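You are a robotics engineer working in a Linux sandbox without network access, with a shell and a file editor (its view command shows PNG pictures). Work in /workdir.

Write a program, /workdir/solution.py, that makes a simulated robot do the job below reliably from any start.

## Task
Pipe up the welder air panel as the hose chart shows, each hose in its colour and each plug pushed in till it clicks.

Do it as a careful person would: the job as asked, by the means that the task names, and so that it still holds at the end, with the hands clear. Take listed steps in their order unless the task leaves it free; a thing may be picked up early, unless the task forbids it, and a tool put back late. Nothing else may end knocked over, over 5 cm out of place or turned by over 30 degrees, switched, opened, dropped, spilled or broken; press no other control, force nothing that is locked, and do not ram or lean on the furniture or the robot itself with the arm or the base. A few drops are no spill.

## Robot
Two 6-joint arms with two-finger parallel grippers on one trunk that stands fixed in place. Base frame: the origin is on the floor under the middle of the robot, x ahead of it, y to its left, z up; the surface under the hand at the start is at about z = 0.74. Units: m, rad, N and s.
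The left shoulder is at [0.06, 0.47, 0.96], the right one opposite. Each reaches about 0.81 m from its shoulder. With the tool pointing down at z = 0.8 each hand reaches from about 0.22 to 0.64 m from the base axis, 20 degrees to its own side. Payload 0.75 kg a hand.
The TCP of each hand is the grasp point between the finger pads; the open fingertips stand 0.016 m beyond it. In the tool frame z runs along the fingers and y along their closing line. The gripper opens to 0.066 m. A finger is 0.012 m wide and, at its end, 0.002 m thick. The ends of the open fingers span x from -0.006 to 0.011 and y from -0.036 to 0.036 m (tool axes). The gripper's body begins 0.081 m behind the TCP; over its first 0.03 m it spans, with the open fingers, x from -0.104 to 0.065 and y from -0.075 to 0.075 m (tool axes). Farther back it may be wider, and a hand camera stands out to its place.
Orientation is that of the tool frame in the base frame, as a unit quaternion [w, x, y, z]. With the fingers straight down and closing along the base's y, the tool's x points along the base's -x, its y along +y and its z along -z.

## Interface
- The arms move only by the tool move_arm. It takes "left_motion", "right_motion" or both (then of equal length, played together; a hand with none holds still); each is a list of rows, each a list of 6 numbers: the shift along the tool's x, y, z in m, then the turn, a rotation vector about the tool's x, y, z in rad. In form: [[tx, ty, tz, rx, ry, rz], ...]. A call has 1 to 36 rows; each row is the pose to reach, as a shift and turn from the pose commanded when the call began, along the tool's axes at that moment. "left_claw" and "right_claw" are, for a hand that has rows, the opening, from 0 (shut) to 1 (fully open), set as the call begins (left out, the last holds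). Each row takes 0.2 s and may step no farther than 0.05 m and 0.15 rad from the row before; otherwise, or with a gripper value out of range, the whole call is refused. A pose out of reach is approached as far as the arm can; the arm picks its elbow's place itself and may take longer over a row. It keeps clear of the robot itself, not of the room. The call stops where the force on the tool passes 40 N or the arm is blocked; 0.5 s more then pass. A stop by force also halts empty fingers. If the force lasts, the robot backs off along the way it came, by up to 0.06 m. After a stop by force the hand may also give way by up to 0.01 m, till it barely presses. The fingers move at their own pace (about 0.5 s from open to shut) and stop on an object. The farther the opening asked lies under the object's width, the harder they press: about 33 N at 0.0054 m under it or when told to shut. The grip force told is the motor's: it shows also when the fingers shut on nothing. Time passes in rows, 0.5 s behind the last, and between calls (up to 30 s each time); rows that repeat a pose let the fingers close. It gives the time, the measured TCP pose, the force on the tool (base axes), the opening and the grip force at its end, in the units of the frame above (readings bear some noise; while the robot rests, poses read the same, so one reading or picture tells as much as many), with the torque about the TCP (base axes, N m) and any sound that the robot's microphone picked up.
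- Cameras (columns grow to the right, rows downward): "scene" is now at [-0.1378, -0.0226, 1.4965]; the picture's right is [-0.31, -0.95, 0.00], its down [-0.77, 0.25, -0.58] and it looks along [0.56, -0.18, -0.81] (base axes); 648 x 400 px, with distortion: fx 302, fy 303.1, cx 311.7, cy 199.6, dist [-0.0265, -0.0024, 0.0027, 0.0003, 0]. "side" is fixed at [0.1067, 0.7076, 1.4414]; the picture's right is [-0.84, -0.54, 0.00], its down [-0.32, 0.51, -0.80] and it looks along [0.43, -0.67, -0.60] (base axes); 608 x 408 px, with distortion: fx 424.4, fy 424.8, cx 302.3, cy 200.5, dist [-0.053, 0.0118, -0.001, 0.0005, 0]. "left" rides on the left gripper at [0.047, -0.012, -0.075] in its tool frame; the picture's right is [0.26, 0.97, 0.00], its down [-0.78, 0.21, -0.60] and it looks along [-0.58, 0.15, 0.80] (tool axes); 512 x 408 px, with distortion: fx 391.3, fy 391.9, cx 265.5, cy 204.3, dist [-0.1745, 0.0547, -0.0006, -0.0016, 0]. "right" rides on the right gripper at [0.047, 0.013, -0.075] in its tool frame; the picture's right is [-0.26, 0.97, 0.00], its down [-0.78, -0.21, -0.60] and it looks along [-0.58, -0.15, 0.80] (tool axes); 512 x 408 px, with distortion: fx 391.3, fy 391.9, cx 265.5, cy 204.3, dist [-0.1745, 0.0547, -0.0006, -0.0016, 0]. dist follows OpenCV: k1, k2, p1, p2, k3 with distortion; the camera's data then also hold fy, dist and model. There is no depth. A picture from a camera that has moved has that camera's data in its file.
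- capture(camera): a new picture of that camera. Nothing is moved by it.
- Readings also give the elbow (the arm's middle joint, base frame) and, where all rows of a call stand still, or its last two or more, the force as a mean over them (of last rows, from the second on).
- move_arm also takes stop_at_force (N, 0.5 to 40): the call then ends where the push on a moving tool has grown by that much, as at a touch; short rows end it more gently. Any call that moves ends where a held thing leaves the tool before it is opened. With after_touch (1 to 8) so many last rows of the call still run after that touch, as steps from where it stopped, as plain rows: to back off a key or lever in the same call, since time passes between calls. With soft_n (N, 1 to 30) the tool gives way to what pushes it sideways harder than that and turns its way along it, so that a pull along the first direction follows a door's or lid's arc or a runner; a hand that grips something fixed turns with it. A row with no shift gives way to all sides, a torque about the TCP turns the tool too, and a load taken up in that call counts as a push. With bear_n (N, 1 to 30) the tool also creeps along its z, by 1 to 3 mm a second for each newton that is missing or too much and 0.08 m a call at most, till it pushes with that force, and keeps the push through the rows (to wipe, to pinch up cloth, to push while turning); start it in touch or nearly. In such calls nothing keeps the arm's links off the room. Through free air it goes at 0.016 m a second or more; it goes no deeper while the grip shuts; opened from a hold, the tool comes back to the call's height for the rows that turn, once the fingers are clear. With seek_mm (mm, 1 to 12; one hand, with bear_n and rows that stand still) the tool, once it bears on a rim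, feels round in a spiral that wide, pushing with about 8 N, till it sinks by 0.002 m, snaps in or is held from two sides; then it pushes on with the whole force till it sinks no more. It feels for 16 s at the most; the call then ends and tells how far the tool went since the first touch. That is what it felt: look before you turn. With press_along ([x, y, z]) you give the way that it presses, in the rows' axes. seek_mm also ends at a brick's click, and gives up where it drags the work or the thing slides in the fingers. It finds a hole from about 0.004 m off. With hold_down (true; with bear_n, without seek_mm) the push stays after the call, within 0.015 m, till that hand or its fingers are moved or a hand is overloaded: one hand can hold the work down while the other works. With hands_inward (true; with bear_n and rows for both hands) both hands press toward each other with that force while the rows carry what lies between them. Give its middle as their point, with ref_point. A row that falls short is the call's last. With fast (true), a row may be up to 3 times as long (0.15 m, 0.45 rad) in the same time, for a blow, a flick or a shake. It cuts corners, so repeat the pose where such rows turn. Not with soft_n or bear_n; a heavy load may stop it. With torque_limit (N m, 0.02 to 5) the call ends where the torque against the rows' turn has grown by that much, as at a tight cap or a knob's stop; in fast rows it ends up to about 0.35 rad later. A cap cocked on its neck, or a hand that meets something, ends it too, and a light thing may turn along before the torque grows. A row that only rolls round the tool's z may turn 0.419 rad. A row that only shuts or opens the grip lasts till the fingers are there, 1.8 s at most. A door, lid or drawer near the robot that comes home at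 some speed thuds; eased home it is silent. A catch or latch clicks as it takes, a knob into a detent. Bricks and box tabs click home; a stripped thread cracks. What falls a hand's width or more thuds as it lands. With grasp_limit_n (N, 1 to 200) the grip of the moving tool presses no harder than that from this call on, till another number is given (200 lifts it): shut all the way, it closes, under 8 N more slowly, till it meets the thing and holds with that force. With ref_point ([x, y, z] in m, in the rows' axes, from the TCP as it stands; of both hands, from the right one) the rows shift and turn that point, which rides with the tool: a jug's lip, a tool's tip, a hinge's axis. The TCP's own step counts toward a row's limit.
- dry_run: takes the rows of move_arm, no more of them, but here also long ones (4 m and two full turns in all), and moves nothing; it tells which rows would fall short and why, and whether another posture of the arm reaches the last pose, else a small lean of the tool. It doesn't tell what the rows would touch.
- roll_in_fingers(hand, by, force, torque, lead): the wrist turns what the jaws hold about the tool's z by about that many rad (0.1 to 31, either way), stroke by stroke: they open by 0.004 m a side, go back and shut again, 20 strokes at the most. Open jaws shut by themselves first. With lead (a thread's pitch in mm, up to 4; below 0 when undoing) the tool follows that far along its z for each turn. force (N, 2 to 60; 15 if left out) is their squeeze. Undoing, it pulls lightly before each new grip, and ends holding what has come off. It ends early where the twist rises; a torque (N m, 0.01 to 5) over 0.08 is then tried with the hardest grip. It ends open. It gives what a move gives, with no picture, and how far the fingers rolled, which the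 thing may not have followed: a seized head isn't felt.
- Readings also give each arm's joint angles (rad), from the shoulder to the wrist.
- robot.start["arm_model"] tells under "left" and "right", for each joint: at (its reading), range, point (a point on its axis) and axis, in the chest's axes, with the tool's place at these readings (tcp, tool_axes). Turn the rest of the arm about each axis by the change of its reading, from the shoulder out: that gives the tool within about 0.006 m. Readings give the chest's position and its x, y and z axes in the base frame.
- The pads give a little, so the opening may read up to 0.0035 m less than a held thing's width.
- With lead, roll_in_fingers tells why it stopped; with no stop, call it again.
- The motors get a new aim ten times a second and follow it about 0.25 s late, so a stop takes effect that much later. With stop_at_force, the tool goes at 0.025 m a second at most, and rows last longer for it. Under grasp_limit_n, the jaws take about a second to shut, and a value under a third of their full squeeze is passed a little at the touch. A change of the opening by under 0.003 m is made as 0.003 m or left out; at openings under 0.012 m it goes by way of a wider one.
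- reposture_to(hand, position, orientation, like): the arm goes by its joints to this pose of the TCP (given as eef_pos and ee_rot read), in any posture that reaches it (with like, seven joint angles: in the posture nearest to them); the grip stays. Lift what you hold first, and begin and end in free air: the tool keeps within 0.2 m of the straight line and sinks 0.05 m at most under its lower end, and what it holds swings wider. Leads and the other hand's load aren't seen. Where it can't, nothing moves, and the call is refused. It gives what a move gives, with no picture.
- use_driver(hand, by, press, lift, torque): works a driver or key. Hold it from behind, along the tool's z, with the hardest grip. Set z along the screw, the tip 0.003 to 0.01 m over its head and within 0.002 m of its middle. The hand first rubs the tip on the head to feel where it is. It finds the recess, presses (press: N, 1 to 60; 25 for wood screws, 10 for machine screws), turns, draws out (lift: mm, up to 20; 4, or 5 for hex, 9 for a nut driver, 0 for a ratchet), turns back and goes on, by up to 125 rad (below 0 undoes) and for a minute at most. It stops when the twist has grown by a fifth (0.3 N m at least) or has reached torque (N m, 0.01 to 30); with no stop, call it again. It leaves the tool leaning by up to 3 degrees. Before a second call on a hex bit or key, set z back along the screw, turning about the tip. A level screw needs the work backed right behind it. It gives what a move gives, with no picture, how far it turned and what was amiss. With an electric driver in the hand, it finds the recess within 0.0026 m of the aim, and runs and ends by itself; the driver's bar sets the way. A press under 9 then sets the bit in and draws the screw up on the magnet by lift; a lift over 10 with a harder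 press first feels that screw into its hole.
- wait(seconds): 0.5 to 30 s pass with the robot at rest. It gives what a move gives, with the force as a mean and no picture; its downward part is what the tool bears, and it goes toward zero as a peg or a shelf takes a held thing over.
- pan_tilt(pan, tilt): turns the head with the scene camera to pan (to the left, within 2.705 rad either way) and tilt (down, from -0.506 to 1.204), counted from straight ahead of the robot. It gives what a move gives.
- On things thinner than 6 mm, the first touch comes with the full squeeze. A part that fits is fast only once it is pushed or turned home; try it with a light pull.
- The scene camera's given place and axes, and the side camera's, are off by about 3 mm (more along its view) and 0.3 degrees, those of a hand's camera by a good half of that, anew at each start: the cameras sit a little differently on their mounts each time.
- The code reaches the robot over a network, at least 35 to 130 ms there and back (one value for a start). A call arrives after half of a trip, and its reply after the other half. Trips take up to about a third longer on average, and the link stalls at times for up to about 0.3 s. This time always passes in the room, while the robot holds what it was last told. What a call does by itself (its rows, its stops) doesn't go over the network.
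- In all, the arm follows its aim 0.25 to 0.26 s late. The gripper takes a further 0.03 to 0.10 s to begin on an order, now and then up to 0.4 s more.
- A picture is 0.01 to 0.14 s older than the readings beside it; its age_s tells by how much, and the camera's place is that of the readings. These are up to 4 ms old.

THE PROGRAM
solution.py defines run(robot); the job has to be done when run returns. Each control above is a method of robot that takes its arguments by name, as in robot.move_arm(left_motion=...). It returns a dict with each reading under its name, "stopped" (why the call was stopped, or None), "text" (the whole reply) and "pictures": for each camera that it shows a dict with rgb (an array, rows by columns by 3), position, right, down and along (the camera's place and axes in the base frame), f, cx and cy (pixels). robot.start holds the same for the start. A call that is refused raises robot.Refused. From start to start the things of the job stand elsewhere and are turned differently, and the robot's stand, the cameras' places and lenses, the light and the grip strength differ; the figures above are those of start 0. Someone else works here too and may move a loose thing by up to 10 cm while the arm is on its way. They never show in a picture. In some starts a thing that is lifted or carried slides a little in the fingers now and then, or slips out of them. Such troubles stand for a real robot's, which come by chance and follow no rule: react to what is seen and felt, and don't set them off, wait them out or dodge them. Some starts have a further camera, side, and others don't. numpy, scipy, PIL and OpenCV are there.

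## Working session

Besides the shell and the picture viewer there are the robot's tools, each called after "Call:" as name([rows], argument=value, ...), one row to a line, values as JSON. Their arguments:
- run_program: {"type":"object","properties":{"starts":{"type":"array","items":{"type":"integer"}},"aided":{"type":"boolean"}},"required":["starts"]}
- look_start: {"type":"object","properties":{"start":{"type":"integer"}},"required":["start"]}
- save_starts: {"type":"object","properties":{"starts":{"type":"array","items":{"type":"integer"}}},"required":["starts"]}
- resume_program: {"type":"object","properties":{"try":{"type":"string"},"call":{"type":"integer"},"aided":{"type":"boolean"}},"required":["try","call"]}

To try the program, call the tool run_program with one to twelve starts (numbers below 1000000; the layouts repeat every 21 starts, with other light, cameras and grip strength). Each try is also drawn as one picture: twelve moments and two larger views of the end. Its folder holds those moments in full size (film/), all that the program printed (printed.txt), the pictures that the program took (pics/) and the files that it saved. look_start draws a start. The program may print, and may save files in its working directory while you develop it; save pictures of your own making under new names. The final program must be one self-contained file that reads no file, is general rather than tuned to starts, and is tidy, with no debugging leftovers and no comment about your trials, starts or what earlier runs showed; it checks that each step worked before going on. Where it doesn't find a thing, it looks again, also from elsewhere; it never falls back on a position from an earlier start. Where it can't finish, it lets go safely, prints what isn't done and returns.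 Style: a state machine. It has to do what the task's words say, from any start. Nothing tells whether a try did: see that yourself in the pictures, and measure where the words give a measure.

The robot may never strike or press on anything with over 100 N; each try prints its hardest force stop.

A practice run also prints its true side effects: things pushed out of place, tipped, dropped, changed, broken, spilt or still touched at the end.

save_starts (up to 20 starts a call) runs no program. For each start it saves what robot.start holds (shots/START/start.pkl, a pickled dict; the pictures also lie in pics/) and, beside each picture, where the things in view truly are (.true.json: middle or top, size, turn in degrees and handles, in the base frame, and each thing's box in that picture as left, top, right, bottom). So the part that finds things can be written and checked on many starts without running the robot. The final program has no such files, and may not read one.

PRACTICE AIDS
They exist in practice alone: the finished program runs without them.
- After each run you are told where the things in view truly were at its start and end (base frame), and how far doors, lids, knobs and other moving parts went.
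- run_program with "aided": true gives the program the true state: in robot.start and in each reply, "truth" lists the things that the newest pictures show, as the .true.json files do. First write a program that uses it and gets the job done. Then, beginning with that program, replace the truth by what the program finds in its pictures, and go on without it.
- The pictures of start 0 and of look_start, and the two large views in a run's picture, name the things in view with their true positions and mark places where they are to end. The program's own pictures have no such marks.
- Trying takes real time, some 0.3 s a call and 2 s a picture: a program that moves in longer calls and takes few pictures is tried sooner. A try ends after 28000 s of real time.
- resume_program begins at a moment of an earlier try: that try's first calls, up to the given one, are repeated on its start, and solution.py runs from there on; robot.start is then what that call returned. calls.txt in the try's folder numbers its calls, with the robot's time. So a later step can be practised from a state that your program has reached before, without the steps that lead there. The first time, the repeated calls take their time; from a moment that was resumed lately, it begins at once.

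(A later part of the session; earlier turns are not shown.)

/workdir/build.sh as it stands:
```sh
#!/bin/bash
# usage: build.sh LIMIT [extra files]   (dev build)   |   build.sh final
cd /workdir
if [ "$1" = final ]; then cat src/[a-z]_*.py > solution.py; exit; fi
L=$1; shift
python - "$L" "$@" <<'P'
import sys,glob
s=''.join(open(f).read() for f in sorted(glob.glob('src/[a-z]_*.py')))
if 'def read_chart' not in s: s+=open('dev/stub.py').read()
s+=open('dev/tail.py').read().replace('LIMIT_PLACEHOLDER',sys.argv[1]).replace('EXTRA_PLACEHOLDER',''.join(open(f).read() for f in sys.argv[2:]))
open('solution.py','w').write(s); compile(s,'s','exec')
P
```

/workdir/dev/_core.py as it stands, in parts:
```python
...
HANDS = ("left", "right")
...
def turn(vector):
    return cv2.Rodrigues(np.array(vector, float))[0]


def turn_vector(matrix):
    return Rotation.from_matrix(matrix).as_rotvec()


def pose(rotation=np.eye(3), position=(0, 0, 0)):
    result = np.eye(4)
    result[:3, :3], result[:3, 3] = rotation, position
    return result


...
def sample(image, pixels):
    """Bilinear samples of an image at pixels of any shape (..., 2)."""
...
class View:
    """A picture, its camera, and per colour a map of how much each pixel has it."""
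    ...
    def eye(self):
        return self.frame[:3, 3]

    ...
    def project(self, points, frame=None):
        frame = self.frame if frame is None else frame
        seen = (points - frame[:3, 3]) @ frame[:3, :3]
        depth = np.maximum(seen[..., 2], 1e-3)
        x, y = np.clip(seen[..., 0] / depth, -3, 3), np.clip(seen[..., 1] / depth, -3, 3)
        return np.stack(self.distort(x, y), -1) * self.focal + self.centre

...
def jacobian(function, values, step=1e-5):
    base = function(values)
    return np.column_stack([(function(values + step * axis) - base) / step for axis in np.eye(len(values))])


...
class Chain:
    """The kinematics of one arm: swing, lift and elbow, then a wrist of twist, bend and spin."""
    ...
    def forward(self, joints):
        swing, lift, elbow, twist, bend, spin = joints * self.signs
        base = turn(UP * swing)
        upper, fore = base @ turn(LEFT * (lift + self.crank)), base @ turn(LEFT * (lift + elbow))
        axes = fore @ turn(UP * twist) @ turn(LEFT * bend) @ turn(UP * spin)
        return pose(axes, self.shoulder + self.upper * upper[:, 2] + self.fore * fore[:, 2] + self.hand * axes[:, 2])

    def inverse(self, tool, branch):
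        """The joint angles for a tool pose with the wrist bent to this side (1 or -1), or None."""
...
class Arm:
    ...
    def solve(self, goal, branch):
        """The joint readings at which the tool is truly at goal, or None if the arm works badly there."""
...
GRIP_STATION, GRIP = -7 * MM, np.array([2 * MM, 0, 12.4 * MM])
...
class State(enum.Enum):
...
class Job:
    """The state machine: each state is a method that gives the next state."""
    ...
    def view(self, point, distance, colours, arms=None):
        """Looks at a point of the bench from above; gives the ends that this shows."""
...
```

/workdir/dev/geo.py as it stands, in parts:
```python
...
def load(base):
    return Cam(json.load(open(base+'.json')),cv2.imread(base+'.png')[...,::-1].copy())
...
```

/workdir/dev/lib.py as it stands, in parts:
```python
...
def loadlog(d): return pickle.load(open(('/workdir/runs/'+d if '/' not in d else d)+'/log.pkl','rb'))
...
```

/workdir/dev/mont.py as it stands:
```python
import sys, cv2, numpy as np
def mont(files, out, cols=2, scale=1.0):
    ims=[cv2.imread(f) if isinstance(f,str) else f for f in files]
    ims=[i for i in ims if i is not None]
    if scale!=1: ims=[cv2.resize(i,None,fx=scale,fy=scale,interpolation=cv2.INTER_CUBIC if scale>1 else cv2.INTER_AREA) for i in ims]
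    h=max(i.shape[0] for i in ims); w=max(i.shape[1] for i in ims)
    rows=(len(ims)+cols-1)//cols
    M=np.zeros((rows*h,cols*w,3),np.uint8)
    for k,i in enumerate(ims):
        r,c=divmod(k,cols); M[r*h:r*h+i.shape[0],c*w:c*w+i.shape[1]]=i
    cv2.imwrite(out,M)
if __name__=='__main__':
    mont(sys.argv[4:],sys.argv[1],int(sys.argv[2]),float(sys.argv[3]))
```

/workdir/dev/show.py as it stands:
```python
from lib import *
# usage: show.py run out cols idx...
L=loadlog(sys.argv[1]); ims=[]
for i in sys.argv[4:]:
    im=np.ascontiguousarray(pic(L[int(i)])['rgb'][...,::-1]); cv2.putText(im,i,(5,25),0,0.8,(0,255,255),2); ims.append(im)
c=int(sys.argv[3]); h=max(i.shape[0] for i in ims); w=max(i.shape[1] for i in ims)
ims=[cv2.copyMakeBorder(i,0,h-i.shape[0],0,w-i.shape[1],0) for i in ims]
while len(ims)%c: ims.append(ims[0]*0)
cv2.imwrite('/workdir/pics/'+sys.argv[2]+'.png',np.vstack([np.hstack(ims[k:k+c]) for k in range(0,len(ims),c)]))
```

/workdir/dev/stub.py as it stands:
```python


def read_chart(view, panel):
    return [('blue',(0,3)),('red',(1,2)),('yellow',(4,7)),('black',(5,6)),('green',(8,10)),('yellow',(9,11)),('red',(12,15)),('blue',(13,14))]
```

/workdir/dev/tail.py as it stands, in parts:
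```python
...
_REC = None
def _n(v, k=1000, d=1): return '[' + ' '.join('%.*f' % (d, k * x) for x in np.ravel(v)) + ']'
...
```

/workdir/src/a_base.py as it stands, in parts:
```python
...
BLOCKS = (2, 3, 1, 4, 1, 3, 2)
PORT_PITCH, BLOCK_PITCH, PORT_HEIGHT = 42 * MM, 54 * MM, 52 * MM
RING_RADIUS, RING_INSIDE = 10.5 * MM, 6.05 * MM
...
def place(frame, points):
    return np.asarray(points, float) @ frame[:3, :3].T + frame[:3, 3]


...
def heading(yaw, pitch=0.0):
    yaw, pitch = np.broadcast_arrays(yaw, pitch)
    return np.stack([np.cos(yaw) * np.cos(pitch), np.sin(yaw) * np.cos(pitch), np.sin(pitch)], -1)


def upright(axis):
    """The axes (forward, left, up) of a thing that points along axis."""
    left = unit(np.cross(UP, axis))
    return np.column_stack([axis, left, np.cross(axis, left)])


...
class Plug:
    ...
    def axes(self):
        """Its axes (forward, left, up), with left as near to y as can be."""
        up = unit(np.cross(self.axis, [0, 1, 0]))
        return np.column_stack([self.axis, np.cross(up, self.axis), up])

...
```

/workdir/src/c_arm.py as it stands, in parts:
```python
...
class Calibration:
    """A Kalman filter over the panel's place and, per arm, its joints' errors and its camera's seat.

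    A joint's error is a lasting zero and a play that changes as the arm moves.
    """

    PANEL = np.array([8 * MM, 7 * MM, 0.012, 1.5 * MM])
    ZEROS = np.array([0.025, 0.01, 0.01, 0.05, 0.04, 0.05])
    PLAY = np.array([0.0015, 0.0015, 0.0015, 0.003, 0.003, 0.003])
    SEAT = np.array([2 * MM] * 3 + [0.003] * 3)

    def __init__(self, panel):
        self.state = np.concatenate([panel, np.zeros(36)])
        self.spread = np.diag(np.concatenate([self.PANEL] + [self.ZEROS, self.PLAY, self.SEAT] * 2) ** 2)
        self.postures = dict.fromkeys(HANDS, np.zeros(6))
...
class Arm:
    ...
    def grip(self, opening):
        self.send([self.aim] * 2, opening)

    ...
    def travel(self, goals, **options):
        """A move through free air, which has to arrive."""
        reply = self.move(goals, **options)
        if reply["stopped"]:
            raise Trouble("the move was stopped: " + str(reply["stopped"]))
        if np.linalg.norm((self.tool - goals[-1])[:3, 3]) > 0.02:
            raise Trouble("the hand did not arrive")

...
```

```bash
cd /workdir; grep -n -A22 "^CARRY yellow plug for port 5 t=19" runs/005_start0/trace.txt | cut -c1-150; grep -A28 "^CARRY blue plug" runs/005_start1/trace.txt | cut -c1-150; cd dev; python show.py 005_start0 a 3 41 101 106 137 168 183; python - <<'E'
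import cv2,numpy as np,glob
a=cv2.imread('/workdir/pics/a.png'); print(a.shape)
print(sorted(glob.glob('/workdir/runs/005_start0/film/*')))
E
```

```text
312:CARRY yellow plug for port 5 t=196 #166 
313-    move l [492 174 810] err [-1.5 -1.5 9.3] F [-8 8 1] gap 14.2 q [0.74 0.58 1.65 -0.57 0.59 1.16]
314-ALIGN yellow plug for port 5 t=198 #167 roll 0.00
315-  #168 look rings [] held [4.8 -0.4 4.2] pitch 0.1 yaw 1.4 s 0.88 tip [-23.4 -1.3 10.0] TRUE d[1.6 3.5 1.3] yaw 1 pitch -1
316-    move l [508 175 810] err [-0.1 -1.9 9.1] F [-9 7 2] gap 14.2 q [0.71 0.61 1.59 -0.51 0.60 1.05]
317-    move l [508 175 810] err [1.5 -2.2 9.9] F [-10 8 1] gap 14.2 q [0.71 0.61 1.59 -0.51 0.60 1.05]
318-    move l [508 175 810] err [2.1 -1.5 10.3] F [-8 8 1] gap 14.2 q [0.71 0.61 1.59 -0.52 0.60 1.06]
319-    move l [508 175 810] err [1.7 -2.2 9.7] F [-6 6 1] gap 14.2 q [0.71 0.61 1.58 -0.51 0.60 1.04]
320-  #173 look rings [2, 5] held [5.1 -0.4 3.7] pitch 0.3 yaw 1.4 s 0.86 tip [-5.7 -3.1 10.1] TRUE d[1.1 3.9 1.7] yaw -1 pitch -1
321-    move l [508 175 809] err [1.4 -1.6 9.0] F [1 -2 3] gap 14.2 q [0.71 0.61 1.59 -0.52 0.60 1.06]
322-    move l [508 175 809] err [2.0 -1.3 9.7] F [-9 8 2] gap 14.2 q [0.71 0.61 1.59 -0.52 0.60 1.06]
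323-    move l [508 175 809] err [2.1 -1.6 9.9] F [-6 5 3] gap 14.2 q [0.71 0.61 1.58 -0.52 0.60 1.06]
324-    move l [508 175 809] err [1.3 -1.5 8.2] F [-3 1 2] gap 14.2 q [0.71 0.61 1.59 -0.52 0.60 1.07]
325-  #178 look rings [2, 5] held [5.0 -0.3 3.9] pitch 0.4 yaw 1.6 s 0.89 tip [-5.7 -1.1 8.1] TRUE d[1.1 4.5 1.7] yaw 0 pitch -1
326-    move l [508 175 810] err [1.8 -0.8 7.9] F [-4 3 2] gap 14.2 q [0.71 0.61 1.59 -0.53 0.60 1.06]
327-    move l [508 175 810] err [0.9 -1.6 7.0] F [2 -2 2] gap 14.2 q [0.71 0.61 1.59 -0.52 0.59 1.06]
328-    move l [508 175 810] err [3.0 -2.6 9.4] F [-10 8 1] gap 14.2 q [0.71 0.61 1.58 -0.52 0.60 1.05]
329-    move l [508 175 810] err [2.1 -1.0 7.7] F [2 -2 2] gap 14.2 q [0.71 0.61 1.59 -0.53 0.60 1.06]
330-  #183 look rings [2, 5] held [5.2 -0.4 3.6] pitch 0.3 yaw 1.4 s 0.85 tip [-5.0 -1.4 8.3] TRUE d[0.7 3.5 1.7] yaw -1 pitch -1
331-    move l [508 175 809] err [1.4 -1.4 7.5] F [-8 7 1] gap 14.2 q [0.71 0.61 1.59 -0.52 0.60 1.06]
332-    move l [508 175 809] err [0.9 -1.1 7.2] F [-7 6 2] gap 14.2 q [0.71 0.61 1.58 -0.52 0.60 1.05]
333-    move l [508 175 809] err [1.6 -1.4 7.7] F [-2 1 2] gap 14.2 q [0.71 0.61 1.58 -0.52 0.60 1.06]
334-    move l [508 175 809] err [1.6 -1.2 7.5] F [-1 -0 2] gap 14.2 q [0.71 0.61 1.58 -0.52 0.60 1.06]
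CARRY blue plug for port 4 t=101 #91 
    move l [486 205 805] err [-0.9 2.8 -5.9] F [-7 6 3] gap 15.0 q [0.73 0.58 1.82 -1.06 0.57 1.59]
ALIGN blue plug for port 4 t=104 #92 roll 0.12
  #93 look rings [0, 3] held [2.4 -1.4 -0.3] pitch -1.2 yaw -1.2 s 0.76 tip [-24.7 0.5 -5.3] TRUE d[0.2 -6.3 1.2] yaw 0 pitch 2
    move l [503 207 804] err [0.0 5.2 -5.8] F [-7 6 3] gap 15.0 q [0.70 0.61 1.75 -0.97 0.60 1.49]
    move l [503 207 804] err [-0.5 2.0 -4.2] F [8 -6 -4] gap 15.0 q [0.70 0.61 1.75 -0.98 0.59 1.50]
    move l [503 207 804] err [0.7 0.9 -0.4] F [0 1 -5] gap 15.0 q [0.70 0.60 1.74 -0.97 0.60 1.50]
    move l [503 207 804] err [-0.5 -0.9 -0.0] F [5 -3 -5] gap 15.0 q [0.71 0.60 1.74 -0.97 0.60 1.50]
  #98 look rings [1, 3] held [2.6 -1.4 -0.8] pitch -0.4 yaw -1.1 s 0.78 tip [-8.0 -1.0 -0.1] TRUE d[-0.2 -6.6 1.0] yaw 1 pitch 2
PUSH blue plug for port 4 t=108 #98 
    push tip [0.3 4.2 -6.1] F [-7.7 4.8 3.3] gap 15.0 f 0
    push tip [0.5 -1.5 -3.0] F [-6.3 3.1 -6.2] gap 14.9 f 0
    push tip [0.6 -1.8 -3.4] F [-3.0 -9.5 -3.0] gap 14.9 f 4
    push tip [0.9 -0.7 -2.6] F [-11.7 -3.2 -5.8] gap 14.9 f 8
    push tip [5.6 0.0 0.7] F [-7.9 -1.4 -8.8] gap 14.9 f 12
    push tip [10.3 0.0 0.8] F [-16.0 1.7 6.9] gap 14.9 f 12
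    push tip [12.5 -0.3 -0.9] F [-22.0 6.0 8.2] gap 15.0 f 12
    #106 move_arm  heard: snap
    push tip [15.8 -0.5 -1.7] F [-25.1 4.9 8.6] gap 14.9 f 16
  #107 look rings [1, 2, 4] held [3.1 -1.4 -1.0] pitch -2.4 yaw 0.4 s 0.80 tip [15.7 0.6 -0.1] TRUE d[-0.3 -6.8 1.5] yaw 1 pitch -2
RELEASE blue plug for port 4 t=116 #107 
    move l [527 206 803] err [-0.1 -0.1 -0.0] F [-6 4 3] gap 14.9 q [0.67 0.65 1.66 -0.93 0.60 1.41]
    grip gap 26.9 force 0.0
    move l [491 203 870] err [-0.5 2.1 -2.6] F [8 -5 -4] gap 26.9 q [0.73 0.45 1.75 -0.80 0.71 1.31]
FINISH blue plug for port 4 t=120 #110 
Not done: the blue plug for port 1 is not plugged in.
Not done: the red plug for port 2 is not plugged in.
Not done: the red plug for port 3 is not plugged in.
Not done: the yellow plug for port 5 is not plugged in.
(816, 1536, 3)
['/workdir/runs/005_start0/film/00_0s.png', '/workdir/runs/005_start0/film/01_11s.png', '/workdir/runs/005_start0/film/02_28s.png', '/workdir/runs/005_start0/film/03_51s.png', '/workdir/runs/005_start0/film/04_68s.png', '/workdir/runs/005_start0/film/05_85s.png', '/workdir/runs/005_start0/film/06_102s.png', '/workdir/runs/005_start0/film/07_122s.png', '/workdir/runs/005_start0/film/08_143s.png', '/workdir/runs/005_start0/film/09_180s.png', '/workdir/runs/005_start0/film/10_211s.png', '/workdir/runs/005_start0/film/11_234s.png']
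```

View /workdir/pics/a.png

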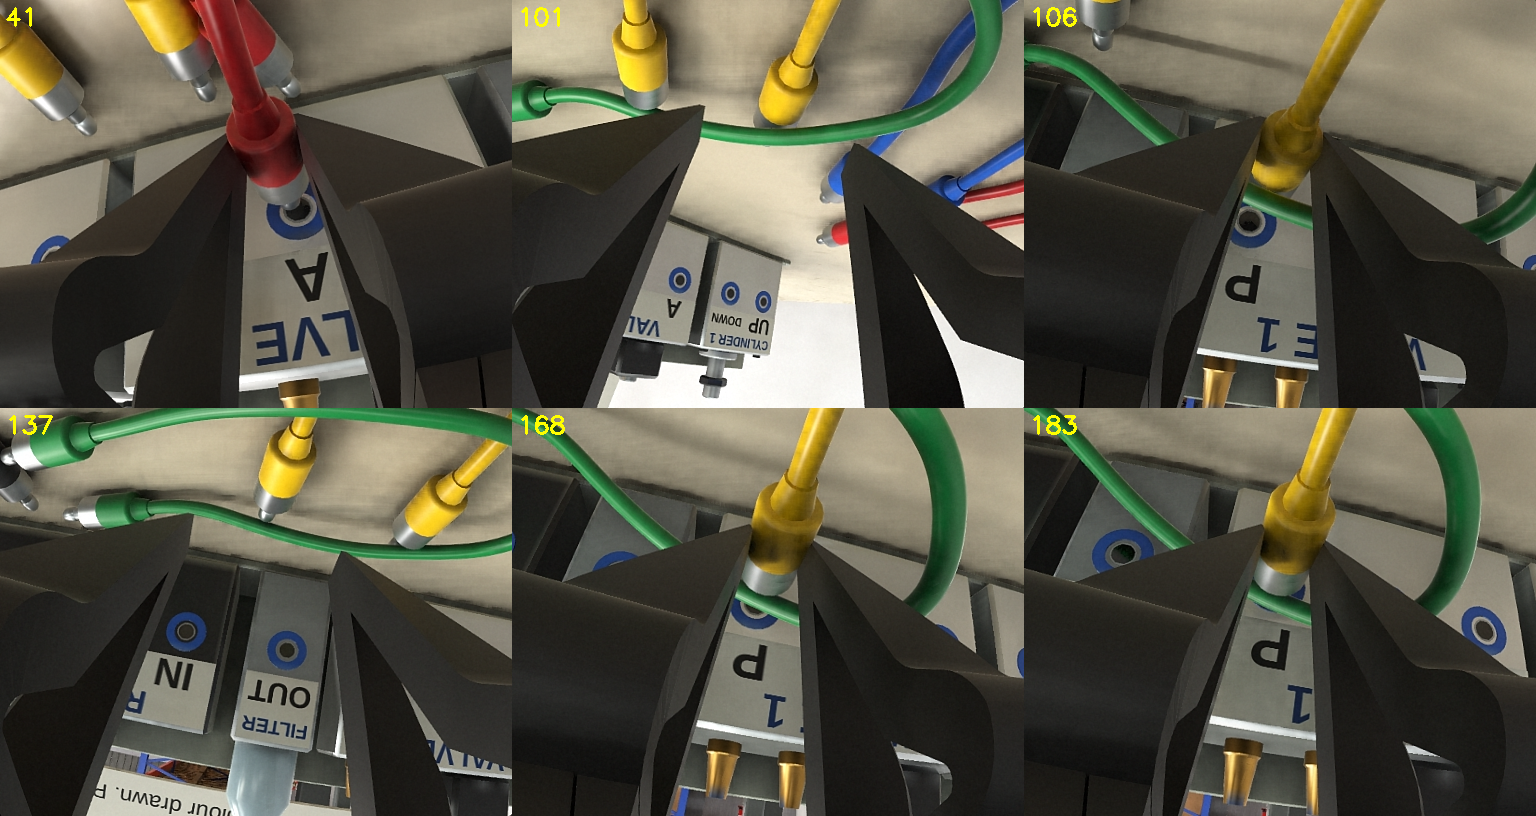

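```bash
cd /workdir/dev; cat > k5.py <<'E'
from lib import *
def qpose(r,h):
    w,x,y,z=r[h+'_ee_rot']; return pose(Rotation.from_quat([x,y,z,w]).as_matrix(),r[h+'_eef_pos'])
def feats(ch,q):
    # d(height)/dq of elbow, wrist, tcp
    def hs(q):
        T=ch.forward(q); w=T[:3,3]-ch.hand*T[:3,2]
        return np.array([ch.upper*np.cos(q[1]+ch.crank),w[2],T[2,3]-w[2],T[2,0]*0.1])
    return jacobian(hs,q)
def rows(run):
    L=loadlog(run); st=L[0][2]; out=[]
    for h in HANDS:
        ch=Chain(st['arm_model'][h],st['chest position'],1 if h=='left' else -1); aim=qpose(st,h); ok=False; qprev=None
        for i,(n,kw,r) in enumerate(L):
            if n=='reposture_to' and kw['hand']==h:
                w,x,y,z=kw['orientation']; aim=pose(Rotation.from_quat([x,y,z,w]).as_matrix(),kw['position']); ok=True; aims=None
            elif n=='move_arm' and h+'_motion' in kw:
                aims=[aim]+[aim@pose(turn(s[3:]),s[:3]) for s in kw[h+'_motion']]; aim=aims[-1]
                if 'reach' in r['text'] or 'bear_n' in kw or r['stopped']: ok=False
            else: continue
            b=np.sign(r[h+'_joint angles'][5]); q=ch.inverse(qpose(r,h),b)
            tip=qpose(r,h)[:3,3]
            if ok and aims is not None and abs(q[4])>0.25 and np.linalg.norm(r[h+'_ft_force'])<15 and not(tip[0]>0.503 and r[h+'_finger_gap']<0.02) and tip[2]>0.775:
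                Q=[ch.inverse(a,b) for a in aims]
                if all(x is not None for x in Q):
                    Q=np.array(Q); up=Q[-1]-Q.min(0); dn=Q.max(0)-Q[-1]; d=q-qprev
                    way=np.where((dn<1e-4)&(d>2e-3),1,np.where((up<1e-4)&(d<-2e-3),-1,0))
                    sp=np.abs(Q[-1]-Q[-2])
                    out.append(dict(run=run,h=h,i=i,q=q,lag=Q[-1]-q,way=way,f=feats(ch,q),sp=sp,d=d,gap=r[h+'_finger_gap']))
            qprev=q
    return out
if __name__=='__main__':
    R=[x for run in sys.argv[1:] for x in rows(run)]
    print(len(R))
    for j in range(6):
        for w in (1,-1):
            S=[x for x in R if x['way'][j]==w]; y=np.array([x['lag'][j] for x in S])*1e3
            F=np.array([x['f'][:,j] for x in S]); 
            A=np.column_stack([np.ones(len(S)),F]); keep=np.ones(len(S),bool)
            for _ in range(3):
                c=np.linalg.solve(A[keep].T@A[keep]+1e-4*np.eye(5),A[keep].T@y[keep]); e=y-A@c; keep=np.abs(e)<3*e[keep].std()
            per={}
            for x,ee in zip(S,e): per.setdefault(x['run'][9:]+x['h'][0],[]).append(ee)
            print('j%d %+d n=%d raw %.1f+-%.1f fit %s res %.1f (%d out)'%(j+1,w,len(S),y.mean(),y.std(),np.round(c,1),e[keep].std(),(~keep).sum()),' '.join('%s:%.0f/%.0f'%(k,np.median(v),np.std(v)) for k,v in per.items() if len(v)>3))
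E
python k5.py 005_start1 005_start13 005_start0 005_start5 004_start1 004_start13
```

```text
231
j1 +1 n=108 raw 4.4+-3.4 fit [ 4.4  0.  -0.   0.  -0. ] res 3.4 (0 out) 1l:2/4 1r:0/3 13l:-0/3 13r:-1/4 0l:-3/3 0r:-1/3 5l:2/3 5r:-1/2
j1 -1 n=86 raw -4.1+-3.3 fit [-4.1  0.   0.   0.   0. ] res 3.3 (0 out) 1l:-1/3 1r:1/3 13l:-1/5 13r:-1/3 0l:-0/1 0r:-0/3 5l:3/2 5r:1/2
j2 +1 n=108 raw -2.1+-5.1 fit [ 2.8 44.5 -7.9 17.3  2. ] res 3.9 (2 out) 1l:1/3 1r:-1/4 13l:1/5 13r:1/6 0l:-1/3 0r:1/2 5l:-1/4 5r:-1/3
j2 -1 n=72 raw -36.4+-9.6 fit [-29.7  80.2   7.8 -19.2  47.4] res 3.9 (2 out) 1l:-4/7 1r:-1/3 13l:-1/7 13r:3/4 0r:1/2 5l:-4/3 5r:4/2
j3 +1 n=67 raw 1.3+-5.0 fit [11.5  0.  52.8 21.6 49.5] res 4.3 (1 out) 1l:-2/4 1r:-1/5 13l:-1/8 13r:0/5 0r:-2/3 5r:-1/2
j3 -1 n=106 raw -15.0+-6.8 fit [ -6.8   0.   34.6 -17.4   1.2] res 5.6 (2 out) 1l:0/5 1r:1/8 13l:-2/8 13r:-0/6 0l:-1/4 0r:-6/3 5l:3/4 5r:3/5
j4 +1 n=80 raw 1.6+-9.3 fit [ 1.3  0.  -0.  66.3 31.2] res 5.9 (4 out) 1l:0/12 1r:1/4 13l:3/6 13r:-0/12 0l:2/5 0r:-1/2 5l:-5/10 5r:-0/5
j4 -1 n=70 raw -8.1+-10.0 fit [ -5.8   0.    0.  136.   50.7] res 8.3 (1 out) 1l:-3/10 1r:1/7 13l:3/10 13r:0/12 0l:9/5 0r:1/5 5l:-8/3 5r:4/4
j5 +1 n=111 raw 5.8+-5.5 fit [ 4.5  0.  -0.  31.8 27.6] res 5.4 (0 out) 1l:1/6 1r:-2/6 13l:2/5 13r:2/5 0l:-2/2 0r:1/4 5l:-3/4 5r:2/5
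j5 -1 n=62 raw -4.8+-4.4 fit [ -3.9   0.    0.   18.5 -16.5] res 4.3 (0 out) 1l:-1/2 1r:2/4 13l:-1/5 13r:2/5 0r:3/2 5l:2/3 5r:-2/4
j6 +1 n=109 raw 4.4+-7.7 fit [ 3.8  0.   0.  -0.  62.9] res 6.5 (3 out) 1l:1/10 1r:-1/6 13l:0/7 13r:-2/10 0l:-2/5 0r:-1/6 5l:6/3 5r:0/5
j6 -1 n=86 raw -2.7+-9.4 fit [ -2.8   0.    0.    0.  -66.3] res 6.8 (4 out) 1l:-0/12 1r:1/4 13l:-4/9 13r:-0/13 0l:-4/6 0r:-2/4 5l:4/9 5r:-1/6
```

```bash
cd /workdir/dev; cat > k6.py <<'E'
from k5 import *
def J(ch,q):
    T=ch.forward(q); return jacobian(lambda x:np.append(ch.forward(x)[:3,3],turn_vector(ch.forward(x)[:3,:3]@T[:3,:3].T)),q)
R=[]
for run in sys.argv[1:]:
    L=loadlog(run); st=L[0][2]
    for x in rows(run):
        h=x['h']; ch=Chain(st['arm_model'][h],st['chest position'],1 if h=='left' else -1); r=L[x['i']][2]
        x['tau']=-J(ch,x['q']).T@np.append(r[h+'_ft_force'],r[h+'_wrist_torque']); R.append(x)
for j in range(6):
    y=np.array([x['lag'][j] for x in R])*1e3; A=np.array([[1,x['tau'][j],*x['f'][:,j]] for x in R]); keep=np.ones(len(R),bool)
    for _ in range(3):
        c=np.linalg.solve(A[keep].T@A[keep]+1e-4*np.eye(6),A[keep].T@y[keep]); e=y-A@c; keep=np.abs(e)<3*e[keep].std()
    print('j',j+1,np.round(c,1),'res %.1f'%e[keep].std(),(~keep).sum(),' tau at edges',['%.2f+-%.2f'%(np.mean(t),np.std(t)) for t in ([x['tau'][j] for x in R if x['way'][j]==w] for w in (1,-1))])
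    for x,ee in zip(R,e): x.setdefault('e',[]).append(ee)
for x in R:
    if x['run']=='005_start1' and (x['h']=='left' or x['i']<45): print(x['h'][0],x['i'],np.round(x['e']).astype(int),x['way'],np.round(x['tau'],2),np.round(x['q'],2))
E
python k6.py 005_start1 005_start13 005_start0 005_start5 004_start1 004_start13
```

```text
j 1 [ 0.5  1.5  0.  -0.   0.  -0. ] res 5.1 0  tau at edges ['0.07+-0.34', '0.04+-0.44']
j 2 [  56.8    3.8 -237.1  223.8  278.3 -112.7] res 15.7 0  tau at edges ['-0.18+-1.00', '-0.63+-0.99']
j 3 [ 3.2  3.1  0.  34.4 -1.5 -9.5] res 5.0 6  tau at edges ['2.08+-0.67', '-2.75+-0.84']
j 4 [ -1.5   2.5   0.    0.  100.9  22.3] res 6.9 7  tau at edges ['0.03+-0.20', '-0.04+-0.21']
j 5 [ 0.9  0.9  0.   0.  45.3 37.5] res 6.4 0  tau at edges ['-0.02+-1.60', '-0.65+-1.08']
j 6 [ 1.3 13.1  0.   0.   0.  16.8] res 7.3 6  tau at edges ['-0.00+-0.04', '-0.00+-0.04']
l 12 [  5  20  -3  -1 -11   3] [ 1  1 -1  0 -1  1] [-0.12 -0.48 -2.59  0.01 -1.63  0.03] [ 0.46 -0.07  2.1  -0.    1.11  0.45]
l 14 [ 7 12  1 -1  7 11] [ 1  1 -1 -1  1  1] [ 0.14 -0.64 -3.13  0.11 -1.7   0.03] [ 0.8   0.24  1.71 -0.01  1.19  0.82]
l 16 [ 1 16  7  1  0  3] [ 1  1 -1  1  1  1] [ 0.04 -1.11 -3.56  0.25 -2.14  0.05] [0.94 0.47 1.35 0.09 1.21 0.94]
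l 18 [-11 -11   7  -1  -5 -12] [-1 -1  1 -1  1 -1] [-0.02  0.1   2.36 -0.12  1.74 -0.01] [-0.   -0.33  2.22 -0.    1.26  0.04]
l 83 [  8   4   9 -13  -6   5] [ 1  1 -1  0  0  1] [ 0.39 -0.74 -2.86  0.12 -1.43 -0.01] [0.74 0.28 1.8  0.01 1.07 0.78]
l 85 [ 10  -1   3 -14  12  13] [ 1  1  0 -1  0  1] [ 0.59  0.72 -0.98 -0.23 -0.4  -0.02] [ 0.91  0.41  2.26 -1.66  0.49  2.15]
l 92 [ -2   5   3 -10  -3   8] [-1  1 -1  0  0  0] [ 0.82  0.03 -2.58 -0.47 -1.45 -0.07] [ 0.73  0.58  1.82 -1.06  0.57  1.59]
l 109 [  3  -6  11 -25  -4  26] [ 0  0  0  1  0 -1] [-0.28 -0.19  0.06  0.   -0.03 -0.  ] [ 0.67  0.65  1.66 -0.93  0.6   1.41]
l 110 [ 12 -25   5  -8   7   7] [ 1 -1  1  1  1 -1] [-0.09 -0.73  2.27  0.47  1.57  0.02] [ 0.73  0.45  1.75 -0.8   0.71  1.31]
l 111 [ -8 -26  15   4  -7 -13] [-1 -1  0  1  1 -1] [-0.25  0.19  2.5  -0.15  1.72  0.01] [-0.01 -0.32  2.22 -0.01  1.27  0.04]
r 5 [ 7 21 -5 -3 -5 11] [ 1  1 -1  0 -1  1] [ 0.   -0.32 -2.31 -0.07 -1.55 -0.01] [ 0.45 -0.07  2.11  0.    1.11  0.44]
r 7 [ 0 12  7  4 -2 -6] [ 1  1 -1  1  1  1] [ 0.12 -0.75 -2.66  0.17 -1.33  0.04] [0.82 0.23 1.71 0.01 1.18 0.79]
r 9 [  6  27 -22   3  18   3] [ 1  1 -1  1  1  1] [-0.18 -1.11 -3.18 -0.   -2.13  0.02] [1.01 0.61 1.11 0.02 1.39 0.96]
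r 11 [-12  -2   2   3  -2  -8] [-1 -1  1  0  0 -1] [-0.16  0.05  2.27 -0.27  1.72 -0.04] [ 0.01 -0.34  2.23  0.02  1.22 -0.04]
r 19 [ 1 13 -7  1  8  5] [ 1  1 -1  0  0  1] [-0.14 -0.73 -2.63  0.05 -1.51  0.04] [0.91 0.5  1.46 0.02 1.16 0.85]
r 21 [ 1  4  2 -2 -8  2] [ 0  1  1 -1 -1  1] [-0.01  1.91  1.37  0.16  0.06 -0.05] [ 0.92  0.56  1.77 -0.64  0.56  1.33]
r 25 [-2 10  1  0  1  2] [-1  0  0  0  0  0] [ 0.6  -0.21 -2.41 -0.17 -1.27  0.04] [ 0.68  0.57  1.73 -0.6   0.63  1.08]
r 27 [-4 12  3  2  1  1] [-1  1 -1  1  1 -1] [ 0.03 -0.42 -2.55 -0.4  -1.14 -0.01] [ 0.67  0.6   1.67 -0.59  0.65  1.05]
r 28 [  1 -23   1   5  -6   2] [ 0  0  0 -1 -1  1] [-0.57 -1.29  1.45 -0.01  1.14 -0.05] [ 0.67  0.6   1.67 -0.59  0.64  1.06]
r 42 [-1 -7  1  6 -3 -2] [0 0 0 0 1 1] [-0.38 -0.38  0.5  -0.01  0.46  0.  ] [ 0.64  0.65  1.56 -0.55  0.68  0.97]
r 43 [  2 -15  -1   5   0  -9] [ 1 -1  1  1  1 -1] [-0.57 -1.07  2.04  0.16  1.86  0.01] [ 0.69  0.47  1.63 -0.49  0.8   0.94]
r 44 [ -5 -20   4   7  -2 -11] [-1 -1 -1  1  1 -1] [ 0.04 -2.58 -1.5   0.07  0.15 -0.02] [0.49 0.41 1.59 0.02 1.11 0.45]
```

```bash
cd /workdir; sed -i 's/42 \* MM, 54 \* MM, 52 \* MM/42 * MM, 54 * MM, 50 * MM/' src/a_base.py; sed -i 's/PANEL = np.array(\[8 \* MM, 7 \* MM, 0.012, 1.5 \* MM\])/PANEL = np.array([8 * MM, 7 * MM, 0.012, 0.5 * MM])/' src/c_arm.py
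cat > dev/x2.py <<'E'
def _choose(j):
    if j.end is not None: return State.FINISH
    j.end = [e for e in j.ends if e.port == 1][0]; return State.FIND
Job.choose = _choose
def _carry(j):
    a = j.arm; T0 = a.tool; c0 = place(T0, GRIP)
    y = min(t['centre'][1] for t in _REC.start['truth'] if t['name'] == 'red hose plug')
    variant = {227: 0, 261: 1, 371: 2, 296: 3}.get(int(round(y * 1000)), 0)
    def go(dx, dy, dz, roll=0.0, yaw=0.0, pitch=0.0):
        R = upright(heading(yaw, pitch)) @ turn([roll, 0, 0]) @ a.held.axes().T
        try: a.travel([pose(R, c0 + np.array([dx, dy, dz]) - R @ GRIP)], step=0.03)
        except Trouble as e: print('EXP skip', dx, dy, dz, e); return
        _REC.capture(camera='side' if 'side' in _REC.start['pictures'] and variant >= 2 else 'scene')
        print('EXP #%d' % (len(_REC.log) - 1), _n([dx, dy, dz], d=0), roll, yaw, pitch, ' | '.join('%s %.0f %.0f' % (_n(t['centre'], d=0), (t['yaw'] + 270) % 360 - 180, 90 - t['tilt']) for t in _REC.truth if t['name'] == 'red hose plug'))
    if variant < 2:
        h = (0.04, 0.077)[variant]
        go(0, 0, h)
        for dy in (0.04, 0.08, 0.12, 0.16, 0.2, 0.16, 0.12, 0.08): go(0, dy, h)
        for dx in (-0.04, -0.08, -0.04, 0, 0.03): go(dx, 0.08, h)
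        for dy in (0.04, 0, -0.04, -0.08): go(0.03, dy, h)
    elif variant == 2:
        for h in (0.04, 0.08, 0.12, 0.16, 0.2, 0.25, 0.3): go(0, 0, h)
        go(0, 0, 0.3, -0.4); go(0, 0, 0.3, 0.4)
        for h in (0.3, 0.2, 0.12, 0.04): go(0, -0.08, h)
    else:
        go(0, 0, 0.04, 0, 0.35); go(0, 0, 0.04); go(0, 0, 0.04, 0.45); go(0, 0, 0.04, -0.45); go(0, 0, 0.04)
        for h in (0.04, 0.08, 0.12, 0.16, 0.2): go(0, 0, h, 0, 0, -0.5)
        go(0, 0.1, 0.2, 0, 0, -0.5); go(0, 0.1, 0.1, 0, 0, -0.3); go(0, 0.1, 0.04)
    a.held = None; a.grip(0.04)
    return State.FINISH
Job.carry = _carry
E
./build.sh 2 dev/x2.py; python - <<'E'
import pickle
for s in (5,13,1,0): print(s, list(pickle.load(open('/workdir/shots/%d/start.pkl'%s,'rb'))['pictures']))
E
```

```text
5 ['scene', 'right', 'left', 'side']
13 ['scene', 'right', 'left', 'side']
1 ['scene', 'right', 'left', 'side']
0 ['scene', 'right', 'left', 'side']
```

Call:
run_program(starts=[5,13,1,0], aided=true)

```text
start 5: the program ran to its end; ended at 54 s after 59 calls; force stops 0; side effects: none; picture: runs/006_start5/film.png
truly, at the start (base frame, m): blue air hose middle [0.304, 0.158, 0.744]; blue hose plug middle [0.415, 0.183, 0.748], turned -90.0 degrees; blue hose plug middle [0.415, 0.135, 0.748], turned -90.0 degrees; red air hose middle [0.314, 0.238, 0.744]; red hose plug middle [0.422, 0.275, 0.748], turned -84.0 degrees; red hose plug middle [0.427, 0.227, 0.748], turned -84.0 degrees; yellow air hose middle [0.287, 0.011, 0.744]; yellow hose plug middle [0.388, 0.061, 0.748], turned -76.0 degrees; yellow hose plug middle [0.399, 0.014, 0.748], turned -76.0 degrees; black air hose middle [0.318, -0.149, 0.744]; black hose plug middle [0.43, -0.134, 0.748], turned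 -95.0 degrees; black hose plug middle [0.426, -0.181, 0.748], turned -95.0 degrees; green air hose middle [0.398, -0.092, 0.744]; green hose plug middle [0.509, -0.067, 0.748], turned -89.0 degrees; green hose plug middle [0.509, -0.115, 0.748], turned -89.0 degrees; yellow air hose middle [0.381, -0.385, 0.748]
truly, at the end (base frame, m): blue air hose middle [0.304, 0.156, 0.744]; blue hose plug middle [0.416, 0.183, 0.748], turned -88.0 degrees; blue hose plug middle [0.415, 0.135, 0.748], turned -90.0 degrees; red air hose middle [0.346, 0.215, 0.746]; red hose plug middle [0.453, 0.204, 0.749], turned -103.0 degrees; red hose plug middle [0.45, 0.245, 0.748], turned -67.0 degrees; yellow air hose middle [0.287, 0.011, 0.744]; yellow hose plug middle [0.388, 0.061, 0.748], turned -76.0 degrees; yellow hose plug middle [0.399, 0.014, 0.748], turned -76.0 degrees; black air hose middle [0.318, -0.149, 0.744]; black hose plug middle [0.43, -0.134, 0.748], turned -95.0 degrees; black hose plug middle [0.426, -0.181, 0.748], turned -95.0 degrees; green air hose middle [0.398, -0.092, 0.744]; green hose plug middle [0.509, -0.067, 0.748], turned -89.0 degrees; green hose plug middle [0.509, -0.115, 0.748], turned -89.0 degrees; yellow air hose middle [0.381, -0.385, 0.748]
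seated 0 setbacks 0 clock 54 real 258

start 13: the program ran to its end; ended at 47 s after 47 calls; force stops 0; side effects: none; picture: runs/006_start13/film.png
truly, at the start (base frame, m): blue air hose middle [0.374, 0.169, 0.744]; blue hose plug middle [0.487, 0.175, 0.748], turned -99.0 degrees; blue hose plug middle [0.48, 0.128, 0.748], turned -99.0 degrees; red air hose middle [0.344, 0.274, 0.744]; red hose plug middle [0.452, 0.309, 0.748], turned -85.0 degrees; red hose plug middle [0.457, 0.261, 0.748], turned -85.0 degrees; yellow air hose middle [0.348, 0.043, 0.744]; yellow hose plug middle [0.457, 0.072, 0.748], turned -87.0 degrees; yellow hose plug middle [0.46, 0.025, 0.748], turned -87.0 degrees; black air hose middle [0.394, -0.144, 0.744]; black hose plug middle [0.507, -0.129, 0.748], turned -95.0 degrees; black hose plug middle [0.503, -0.177, 0.748], turned -95.0 degrees; green air hose middle [0.288, -0.055, 0.744]; green hose plug middle [0.394, -0.015, 0.748], turned -82.0 degrees; green hose plug middle [0.401, -0.063, 0.748], turned -82.0 degrees; yellow air hose middle [0.328, -0.372, 0.744]
truly, at the end (base frame, m): blue air hose middle [0.374, 0.169, 0.744]; blue hose plug middle [0.487, 0.175, 0.748], turned -99.0 degrees; blue hose plug middle [0.48, 0.128, 0.748], turned -99.0 degrees; red air hose middle [0.383, 0.214, 0.747]; red hose plug middle [0.494, 0.24, 0.748], turned -88.0 degrees; red hose plug middle [0.494, 0.208, 0.748], turned -82.0 degrees; yellow air hose middle [0.348, 0.043, 0.744]; yellow hose plug middle [0.457, 0.072, 0.748], turned -87.0 degrees; yellow hose plug middle [0.46, 0.025, 0.748], turned -87.0 degrees; black air hose middle [0.394, -0.144, 0.744]; black hose plug middle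 [0.507, -0.129, 0.748], turned -95.0 degrees; black hose plug middle [0.503, -0.177, 0.748], turned -95.0 degrees; green air hose middle [0.288, -0.055, 0.744]; green hose plug middle [0.394, -0.015, 0.748], turned -82.0 degrees; green hose plug middle [0.401, -0.063, 0.748], turned -82.0 degrees; yellow air hose middle [0.328, -0.372, 0.744]
seated 0 setbacks 0 clock 47 real 213

start 1: the program ran to its end; ended at 50 s after 52 calls; force stops 0; side effects: none; picture: runs/006_start1/film.png
truly, at the start (base frame, m): blue air hose middle [0.313, 0.268, 0.744]; blue hose plug middle [0.426, 0.26, 0.748], turned -106.0 degrees; blue hose plug middle [0.413, 0.214, 0.748], turned -106.0 degrees; red air hose middle [0.357, 0.376, 0.744]; red hose plug middle [0.463, 0.418, 0.748], turned -81.0 degrees; red hose plug middle [0.47, 0.371, 0.748], turned -81.0 degrees; yellow air hose middle [0.354, 0.138, 0.744]; yellow hose plug middle [0.464, 0.163, 0.748], turned -90.0 degrees; yellow hose plug middle [0.464, 0.115, 0.748], turned -90.0 degrees; black air hose middle [0.312, -0.058, 0.744]; black hose plug middle [0.419, -0.021, 0.748], turned -83.0 degrees; black hose plug middle [0.425, -0.068, 0.748], turned -83.0 degrees; green air hose middle [0.346, 0.037, 0.744]; green hose plug middle [0.453, 0.074, 0.748], turned -83.0 degrees; green hose plug middle [0.458, 0.027, 0.748], turned -83.0 degrees; yellow air hose middle [0.296, -0.276, 0.744]
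truly, at the end (base frame, m): blue air hose middle [0.315, 0.265, 0.744]; blue hose plug middle [0.428, 0.253, 0.748], turned -107.0 degrees; blue hose plug middle [0.414, 0.213, 0.748], turned -105.0 degrees; red air hose middle [0.367, 0.32, 0.744]; red hose plug middle [0.479, 0.343, 0.748], turned -91.0 degrees; red hose plug middle [0.476, 0.284, 0.748], turned -96.0 degrees; yellow air hose middle [0.354, 0.138, 0.744]; yellow hose plug middle [0.464, 0.163, 0.748], turned -90.0 degrees; yellow hose plug middle [0.464, 0.115, 0.748], turned -90.0 degrees; black air hose middle [0.312, -0.058, 0.744]; black hose plug middle [0.419, -0.021, 0.748], turned -83.0 degrees; black hose plug middle [0.425, -0.068, 0.748], turned -83.0 degrees; green air hose middle [0.346, 0.037, 0.744]; green hose plug middle [0.453, 0.074, 0.748], turned -83.0 degrees; green hose plug middle [0.458, 0.027, 0.748], turned -83.0 degrees; yellow air hose middle [0.296, -0.276, 0.744]
seated 0 setbacks 0 clock 50 real 261

start 0: the program ran to its end; ended at 53 s after 51 calls; force stops 0; side effects: none; picture: runs/006_start0/film.png
truly, at the start (base frame, m): blue air hose middle [0.273, 0.181, 0.744]; blue hose plug middle [0.351, 0.263, 0.748], turned -56.0 degrees; blue hose plug middle [0.378, 0.223, 0.748], turned -56.0 degrees; red air hose middle [0.315, 0.291, 0.744]; red hose plug middle [0.413, 0.341, 0.748], turned -70.0 degrees; red hose plug middle [0.43, 0.296, 0.748], turned -70.0 degrees; yellow air hose middle [0.285, 0.08, 0.744]; yellow hose plug middle [0.363, 0.162, 0.748], turned -56.0 degrees; yellow hose plug middle [0.39, 0.123, 0.748], turned -56.0 degrees; black air hose middle [0.383, -0.053, 0.744]; black hose plug middle [0.493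, -0.024, 0.748], turned -87.0 degrees; black hose plug middle [0.495, -0.072, 0.748], turned -87.0 degrees; green air hose middle [0.356, 0.123, 0.753]; green hose plug middle [0.462, 0.094, 0.748], turned -113.0 degrees; green hose plug middle [0.443, 0.051, 0.748], turned -113.0 degrees; yellow air hose middle [0.395, -0.258, 0.744]
truly, at the end (base frame, m): blue air hose middle [0.273, 0.181, 0.744]; blue hose plug middle [0.351, 0.264, 0.748], turned -56.0 degrees; blue hose plug middle [0.378, 0.223, 0.748], turned -56.0 degrees; red air hose middle [0.296, 0.439, 0.744]; red hose plug middle [0.41, 0.438, 0.748], turned -99.0 degrees; red hose plug middle [0.392, 0.371, 0.748], turned -107.0 degrees; yellow air hose middle [0.285, 0.08, 0.744]; yellow hose plug middle [0.363, 0.162, 0.748], turned -56.0 degrees; yellow hose plug middle [0.39, 0.123, 0.748], turned -56.0 degrees; black air hose middle [0.383, -0.053, 0.744]; black hose plug middle [0.493, -0.024, 0.748], turned -87.0 degrees; black hose plug middle [0.495, -0.072, 0.748], turned -87.0 degrees; green air hose middle [0.356, 0.123, 0.753]; green hose plug middle [0.462, 0.094, 0.748], turned -113.0 degrees; green hose plug middle [0.443, 0.051, 0.748], turned -113.0 degrees; yellow air hose middle [0.395, -0.258, 0.744]
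seated 0 setbacks 0 clock 53 real 252
```

```bash
cd /workdir; for s in 5 13 1 0; do echo start $s; grep -h -E "^EXP|^[a-z]+, |Error" runs/006_start$s/trace.txt | cut -c1-140; done
```

```text
start 5
EXP #28 [0 0 40] 0.0 0.0 0.0 [426 275 789] 0 1 | [432 226 748] -1 0
EXP #30 [0 40 40] 0.0 0.0 0.0 [426 314 789] 0 2 | [433 228 748] -12 0
EXP #32 [0 80 40] 0.0 0.0 0.0 [426 355 790] 0 1 | [426 241 748] -22 0
EXP #34 [0 120 40] 0.0 0.0 0.0 [426 395 790] 0 1 | [415 261 748] -28 0
EXP skip 0 0.16 0.04 the pose is out of reach
EXP skip 0 0.2 0.04 the pose is out of reach
EXP skip 0 0.16 0.04 the pose is out of reach
EXP #36 [0 120 40] 0.0 0.0 0.0 [424 393 786] -1 2 | [408 281 748] -27 0
EXP #38 [0 80 40] 0.0 0.0 0.0 [425 353 785] -1 2 | [415 288 748] -13 0
EXP #40 [-40 80 40] 0.0 0.0 0.0 [387 351 789] -1 1 | [399 293 748] -2 0
EXP #42 [-80 80 40] 0.0 0.0 0.0 [346 353 791] 0 1 | [358 298 748] -1 0
EXP #44 [-40 80 40] 0.0 0.0 0.0 [385 355 787] 0 2 | [373 294 748] -9 0
EXP #46 [0 80 40] 0.0 0.0 0.0 [424 356 787] 0 2 | [404 278 748] -17 0
EXP #48 [30 80 40] 0.0 0.0 0.0 [455 357 786] 0 2 | [424 267 748] -24 0
EXP #50 [30 40 40] 0.0 0.0 0.0 [455 313 786] 0 2 | [448 256 748] -6 0
EXP #52 [30 0 40] 0.0 0.0 0.0 [453 274 785] 0 2 | [456 254 748] 12 0
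EXP #54 [30 -40 40] 0.0 0.0 0.0 [453 234 785] 0 2 | [457 252 748] 25 0
EXP #56 [30 -80 40] 0.0 0.0 0.0 [453 194 784] 0 2 | [451 247 748] 27 0
start 13
EXP #28 [0 0 77] 0.0 0.0 0.0 [456 310 827] 0 1 | [466 252 748] -5 2
EXP #30 [0 40 77] 0.0 0.0 0.0 [453 343 828] -1 1 | [468 252 748] -15 0
EXP skip 0 0.08 0.077 the pose is out of reach
EXP skip 0 0.12 0.077 the pose is out of reach
EXP skip 0 0.16 0.077 the pose is out of reach
EXP skip 0 0.2 0.077 the pose is out of reach
EXP skip 0 0.16 0.077 the pose is out of reach
EXP skip 0 0.12 0.077 the pose is out of reach
EXP skip 0 0.08 0.077 the pose is out of reach
EXP #32 [-40 80 77] 0.0 0.0 0.0 [415 389 828] 0 1 | [409 282 748] -27 0
EXP #34 [-80 80 77] 0.0 0.0 0.0 [377 386 828] 0 1 | [381 294 748] -18 0
EXP #36 [-40 80 77] 0.0 0.0 0.0 [416 388 825] 0 1 | [385 292 748] -28 0
EXP skip 0 0.08 0.077 the pose is out of reach
EXP skip 0.03 0.08 0.077 the pose is out of reach
EXP #38 [30 40 77] 0.0 0.0 0.0 [489 345 826] 0 1 | [457 238 748] -32 0
EXP #40 [30 0 77] 0.0 0.0 0.0 [487 303 824] 0 1 | [472 224 748] -17 0
EXP #42 [30 -40 77] 0.0 0.0 0.0 [486 264 826] 0 1 | [485 215 748] -3 0
EXP #44 [30 -80 77] 0.0 0.0 0.0 [485 225 824] 0 1 | [491 211 748] 12 1
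start 1
EXP #25 [0 0 40] 0.0 0.0 0.0 [464 417 788] 0 -1 | [475 376 748] 2 0
EXP #27 [0 0 80] 0.0 0.0 0.0 [462 415 828] 0 -1 | [482 379 748] 6 2
EXP #29 [0 0 120] 0.0 0.0 0.0 [462 417 867] 0 -1 | [472 374 750] -8 15
EXP #31 [0 0 160] 0.0 0.0 0.0 [462 417 905] 0 0 | [472 374 751] -19 17
EXP #33 [0 0 200] 0.0 0.0 0.0 [462 417 945] 0 0 | [438 376 751] -53 18
EXP #35 [0 0 250] 0.0 0.0 0.0 [462 417 995] 0 0 | [371 397 765] -72 63
EXP #37 [0 0 300] 0.0 0.0 0.0 [463 417 1045] 0 0 | [383 380 766] -106 69
EXP #39 [0 0 300] -0.4 0.0 0.0 [463 418 1045] 0 0 | [382 379 766] -109 69
EXP #41 [0 0 300] 0.4 0.0 0.0 [462 416 1047] 0 0 | [383 380 766] -108 71
EXP #43 [0 -80 300] 0.0 0.0 0.0 [463 336 1048] 0 -1 | [369 298 767] -109 75
EXP #45 [0 -80 200] 0.0 0.0 0.0 [465 336 951] 0 -1 | [369 284 764] -65 57
EXP #47 [0 -80 120] 0.0 0.0 0.0 [464 336 869] 0 -1 | [415 276 755] -29 29
EXP #49 [0 -80 40] 0.0 0.0 0.0 [465 336 789] 0 -1 | [468 264 748] -11 0
start 0
EXP #28 [0 0 40] 0 0.35 0.0 [415 338 788] 19 1 | [432 299 748] 16 0
EXP #30 [0 0 40] 0.0 0.0 0.0 [415 339 788] -1 1 | [430 315 748] 9 0
EXP #32 [0 0 40] 0.45 0.0 0.0 [413 339 787] -1 2 | [425 325 748] 10 0
EXP skip 0 0 0.04 the pose is out of reach
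EXP #34 [0 0 40] 0.0 0.0 0.0 [415 339 789] -1 1 | [428 324 748] 17 0
EXP #36 [0 0 40] 0 0 -0.5 [412 339 785] 1 30 | [418 323 749] 7 7
EXP #38 [0 0 80] 0 0 -0.5 [412 339 825] 1 30 | [402 320 751] 1 17
EXP #40 [0 0 120] 0 0 -0.5 [411 339 866] 1 30 | [365 312 756] -18 30
EXP #42 [0 0 160] 0 0 -0.5 [411 339 904] 1 30 | [355 310 762] -33 49
EXP #44 [0 0 200] 0 0 -0.5 [413 339 944] 1 30 | [346 310 763] -52 55
EXP #46 [0 100 200] 0 0 -0.5 [415 440 945] 1 30 | [320 387 765] -65 62
EXP #48 [0 100 100] 0 0 -0.3 [415 438 846] 0 19 | [383 344 754] -30 25
EXP skip 0 0.1 0.04 the pose is out of reach
```

```bash
cd /workdir/dev; cat > lay.py <<'E'
from lib import *
def top(view,x0=0.12,x1=0.6,y0=-0.62,y1=0.52,res=0.0024,z=0.745):
    xs=np.arange(x1,x0,-res); ys=np.arange(y1,y0,-res)
    P=np.stack(np.broadcast_arrays(xs[:,None],ys[None],z),-1)
    return np.ascontiguousarray((np.clip(sample(view.rgb,view.project(P))*1.15,0,1)[...,::-1]*255).astype(np.uint8))
if __name__=='__main__':
    ims=[]
    for s in range(20):
        st=pickle.load(open('/workdir/shots/%d/start.pkl'%s,'rb')); im=top(View(st['pictures']['scene'])); cv2.putText(im,str(s),(5,20),0,0.7,(0,0,255),2); ims.append(im)
    cv2.imwrite('/workdir/pics/a.png',np.vstack([np.hstack(ims[k:k+4]) for k in range(0,20,4)]))
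E
python lay.py
```

```text
(no output)
```

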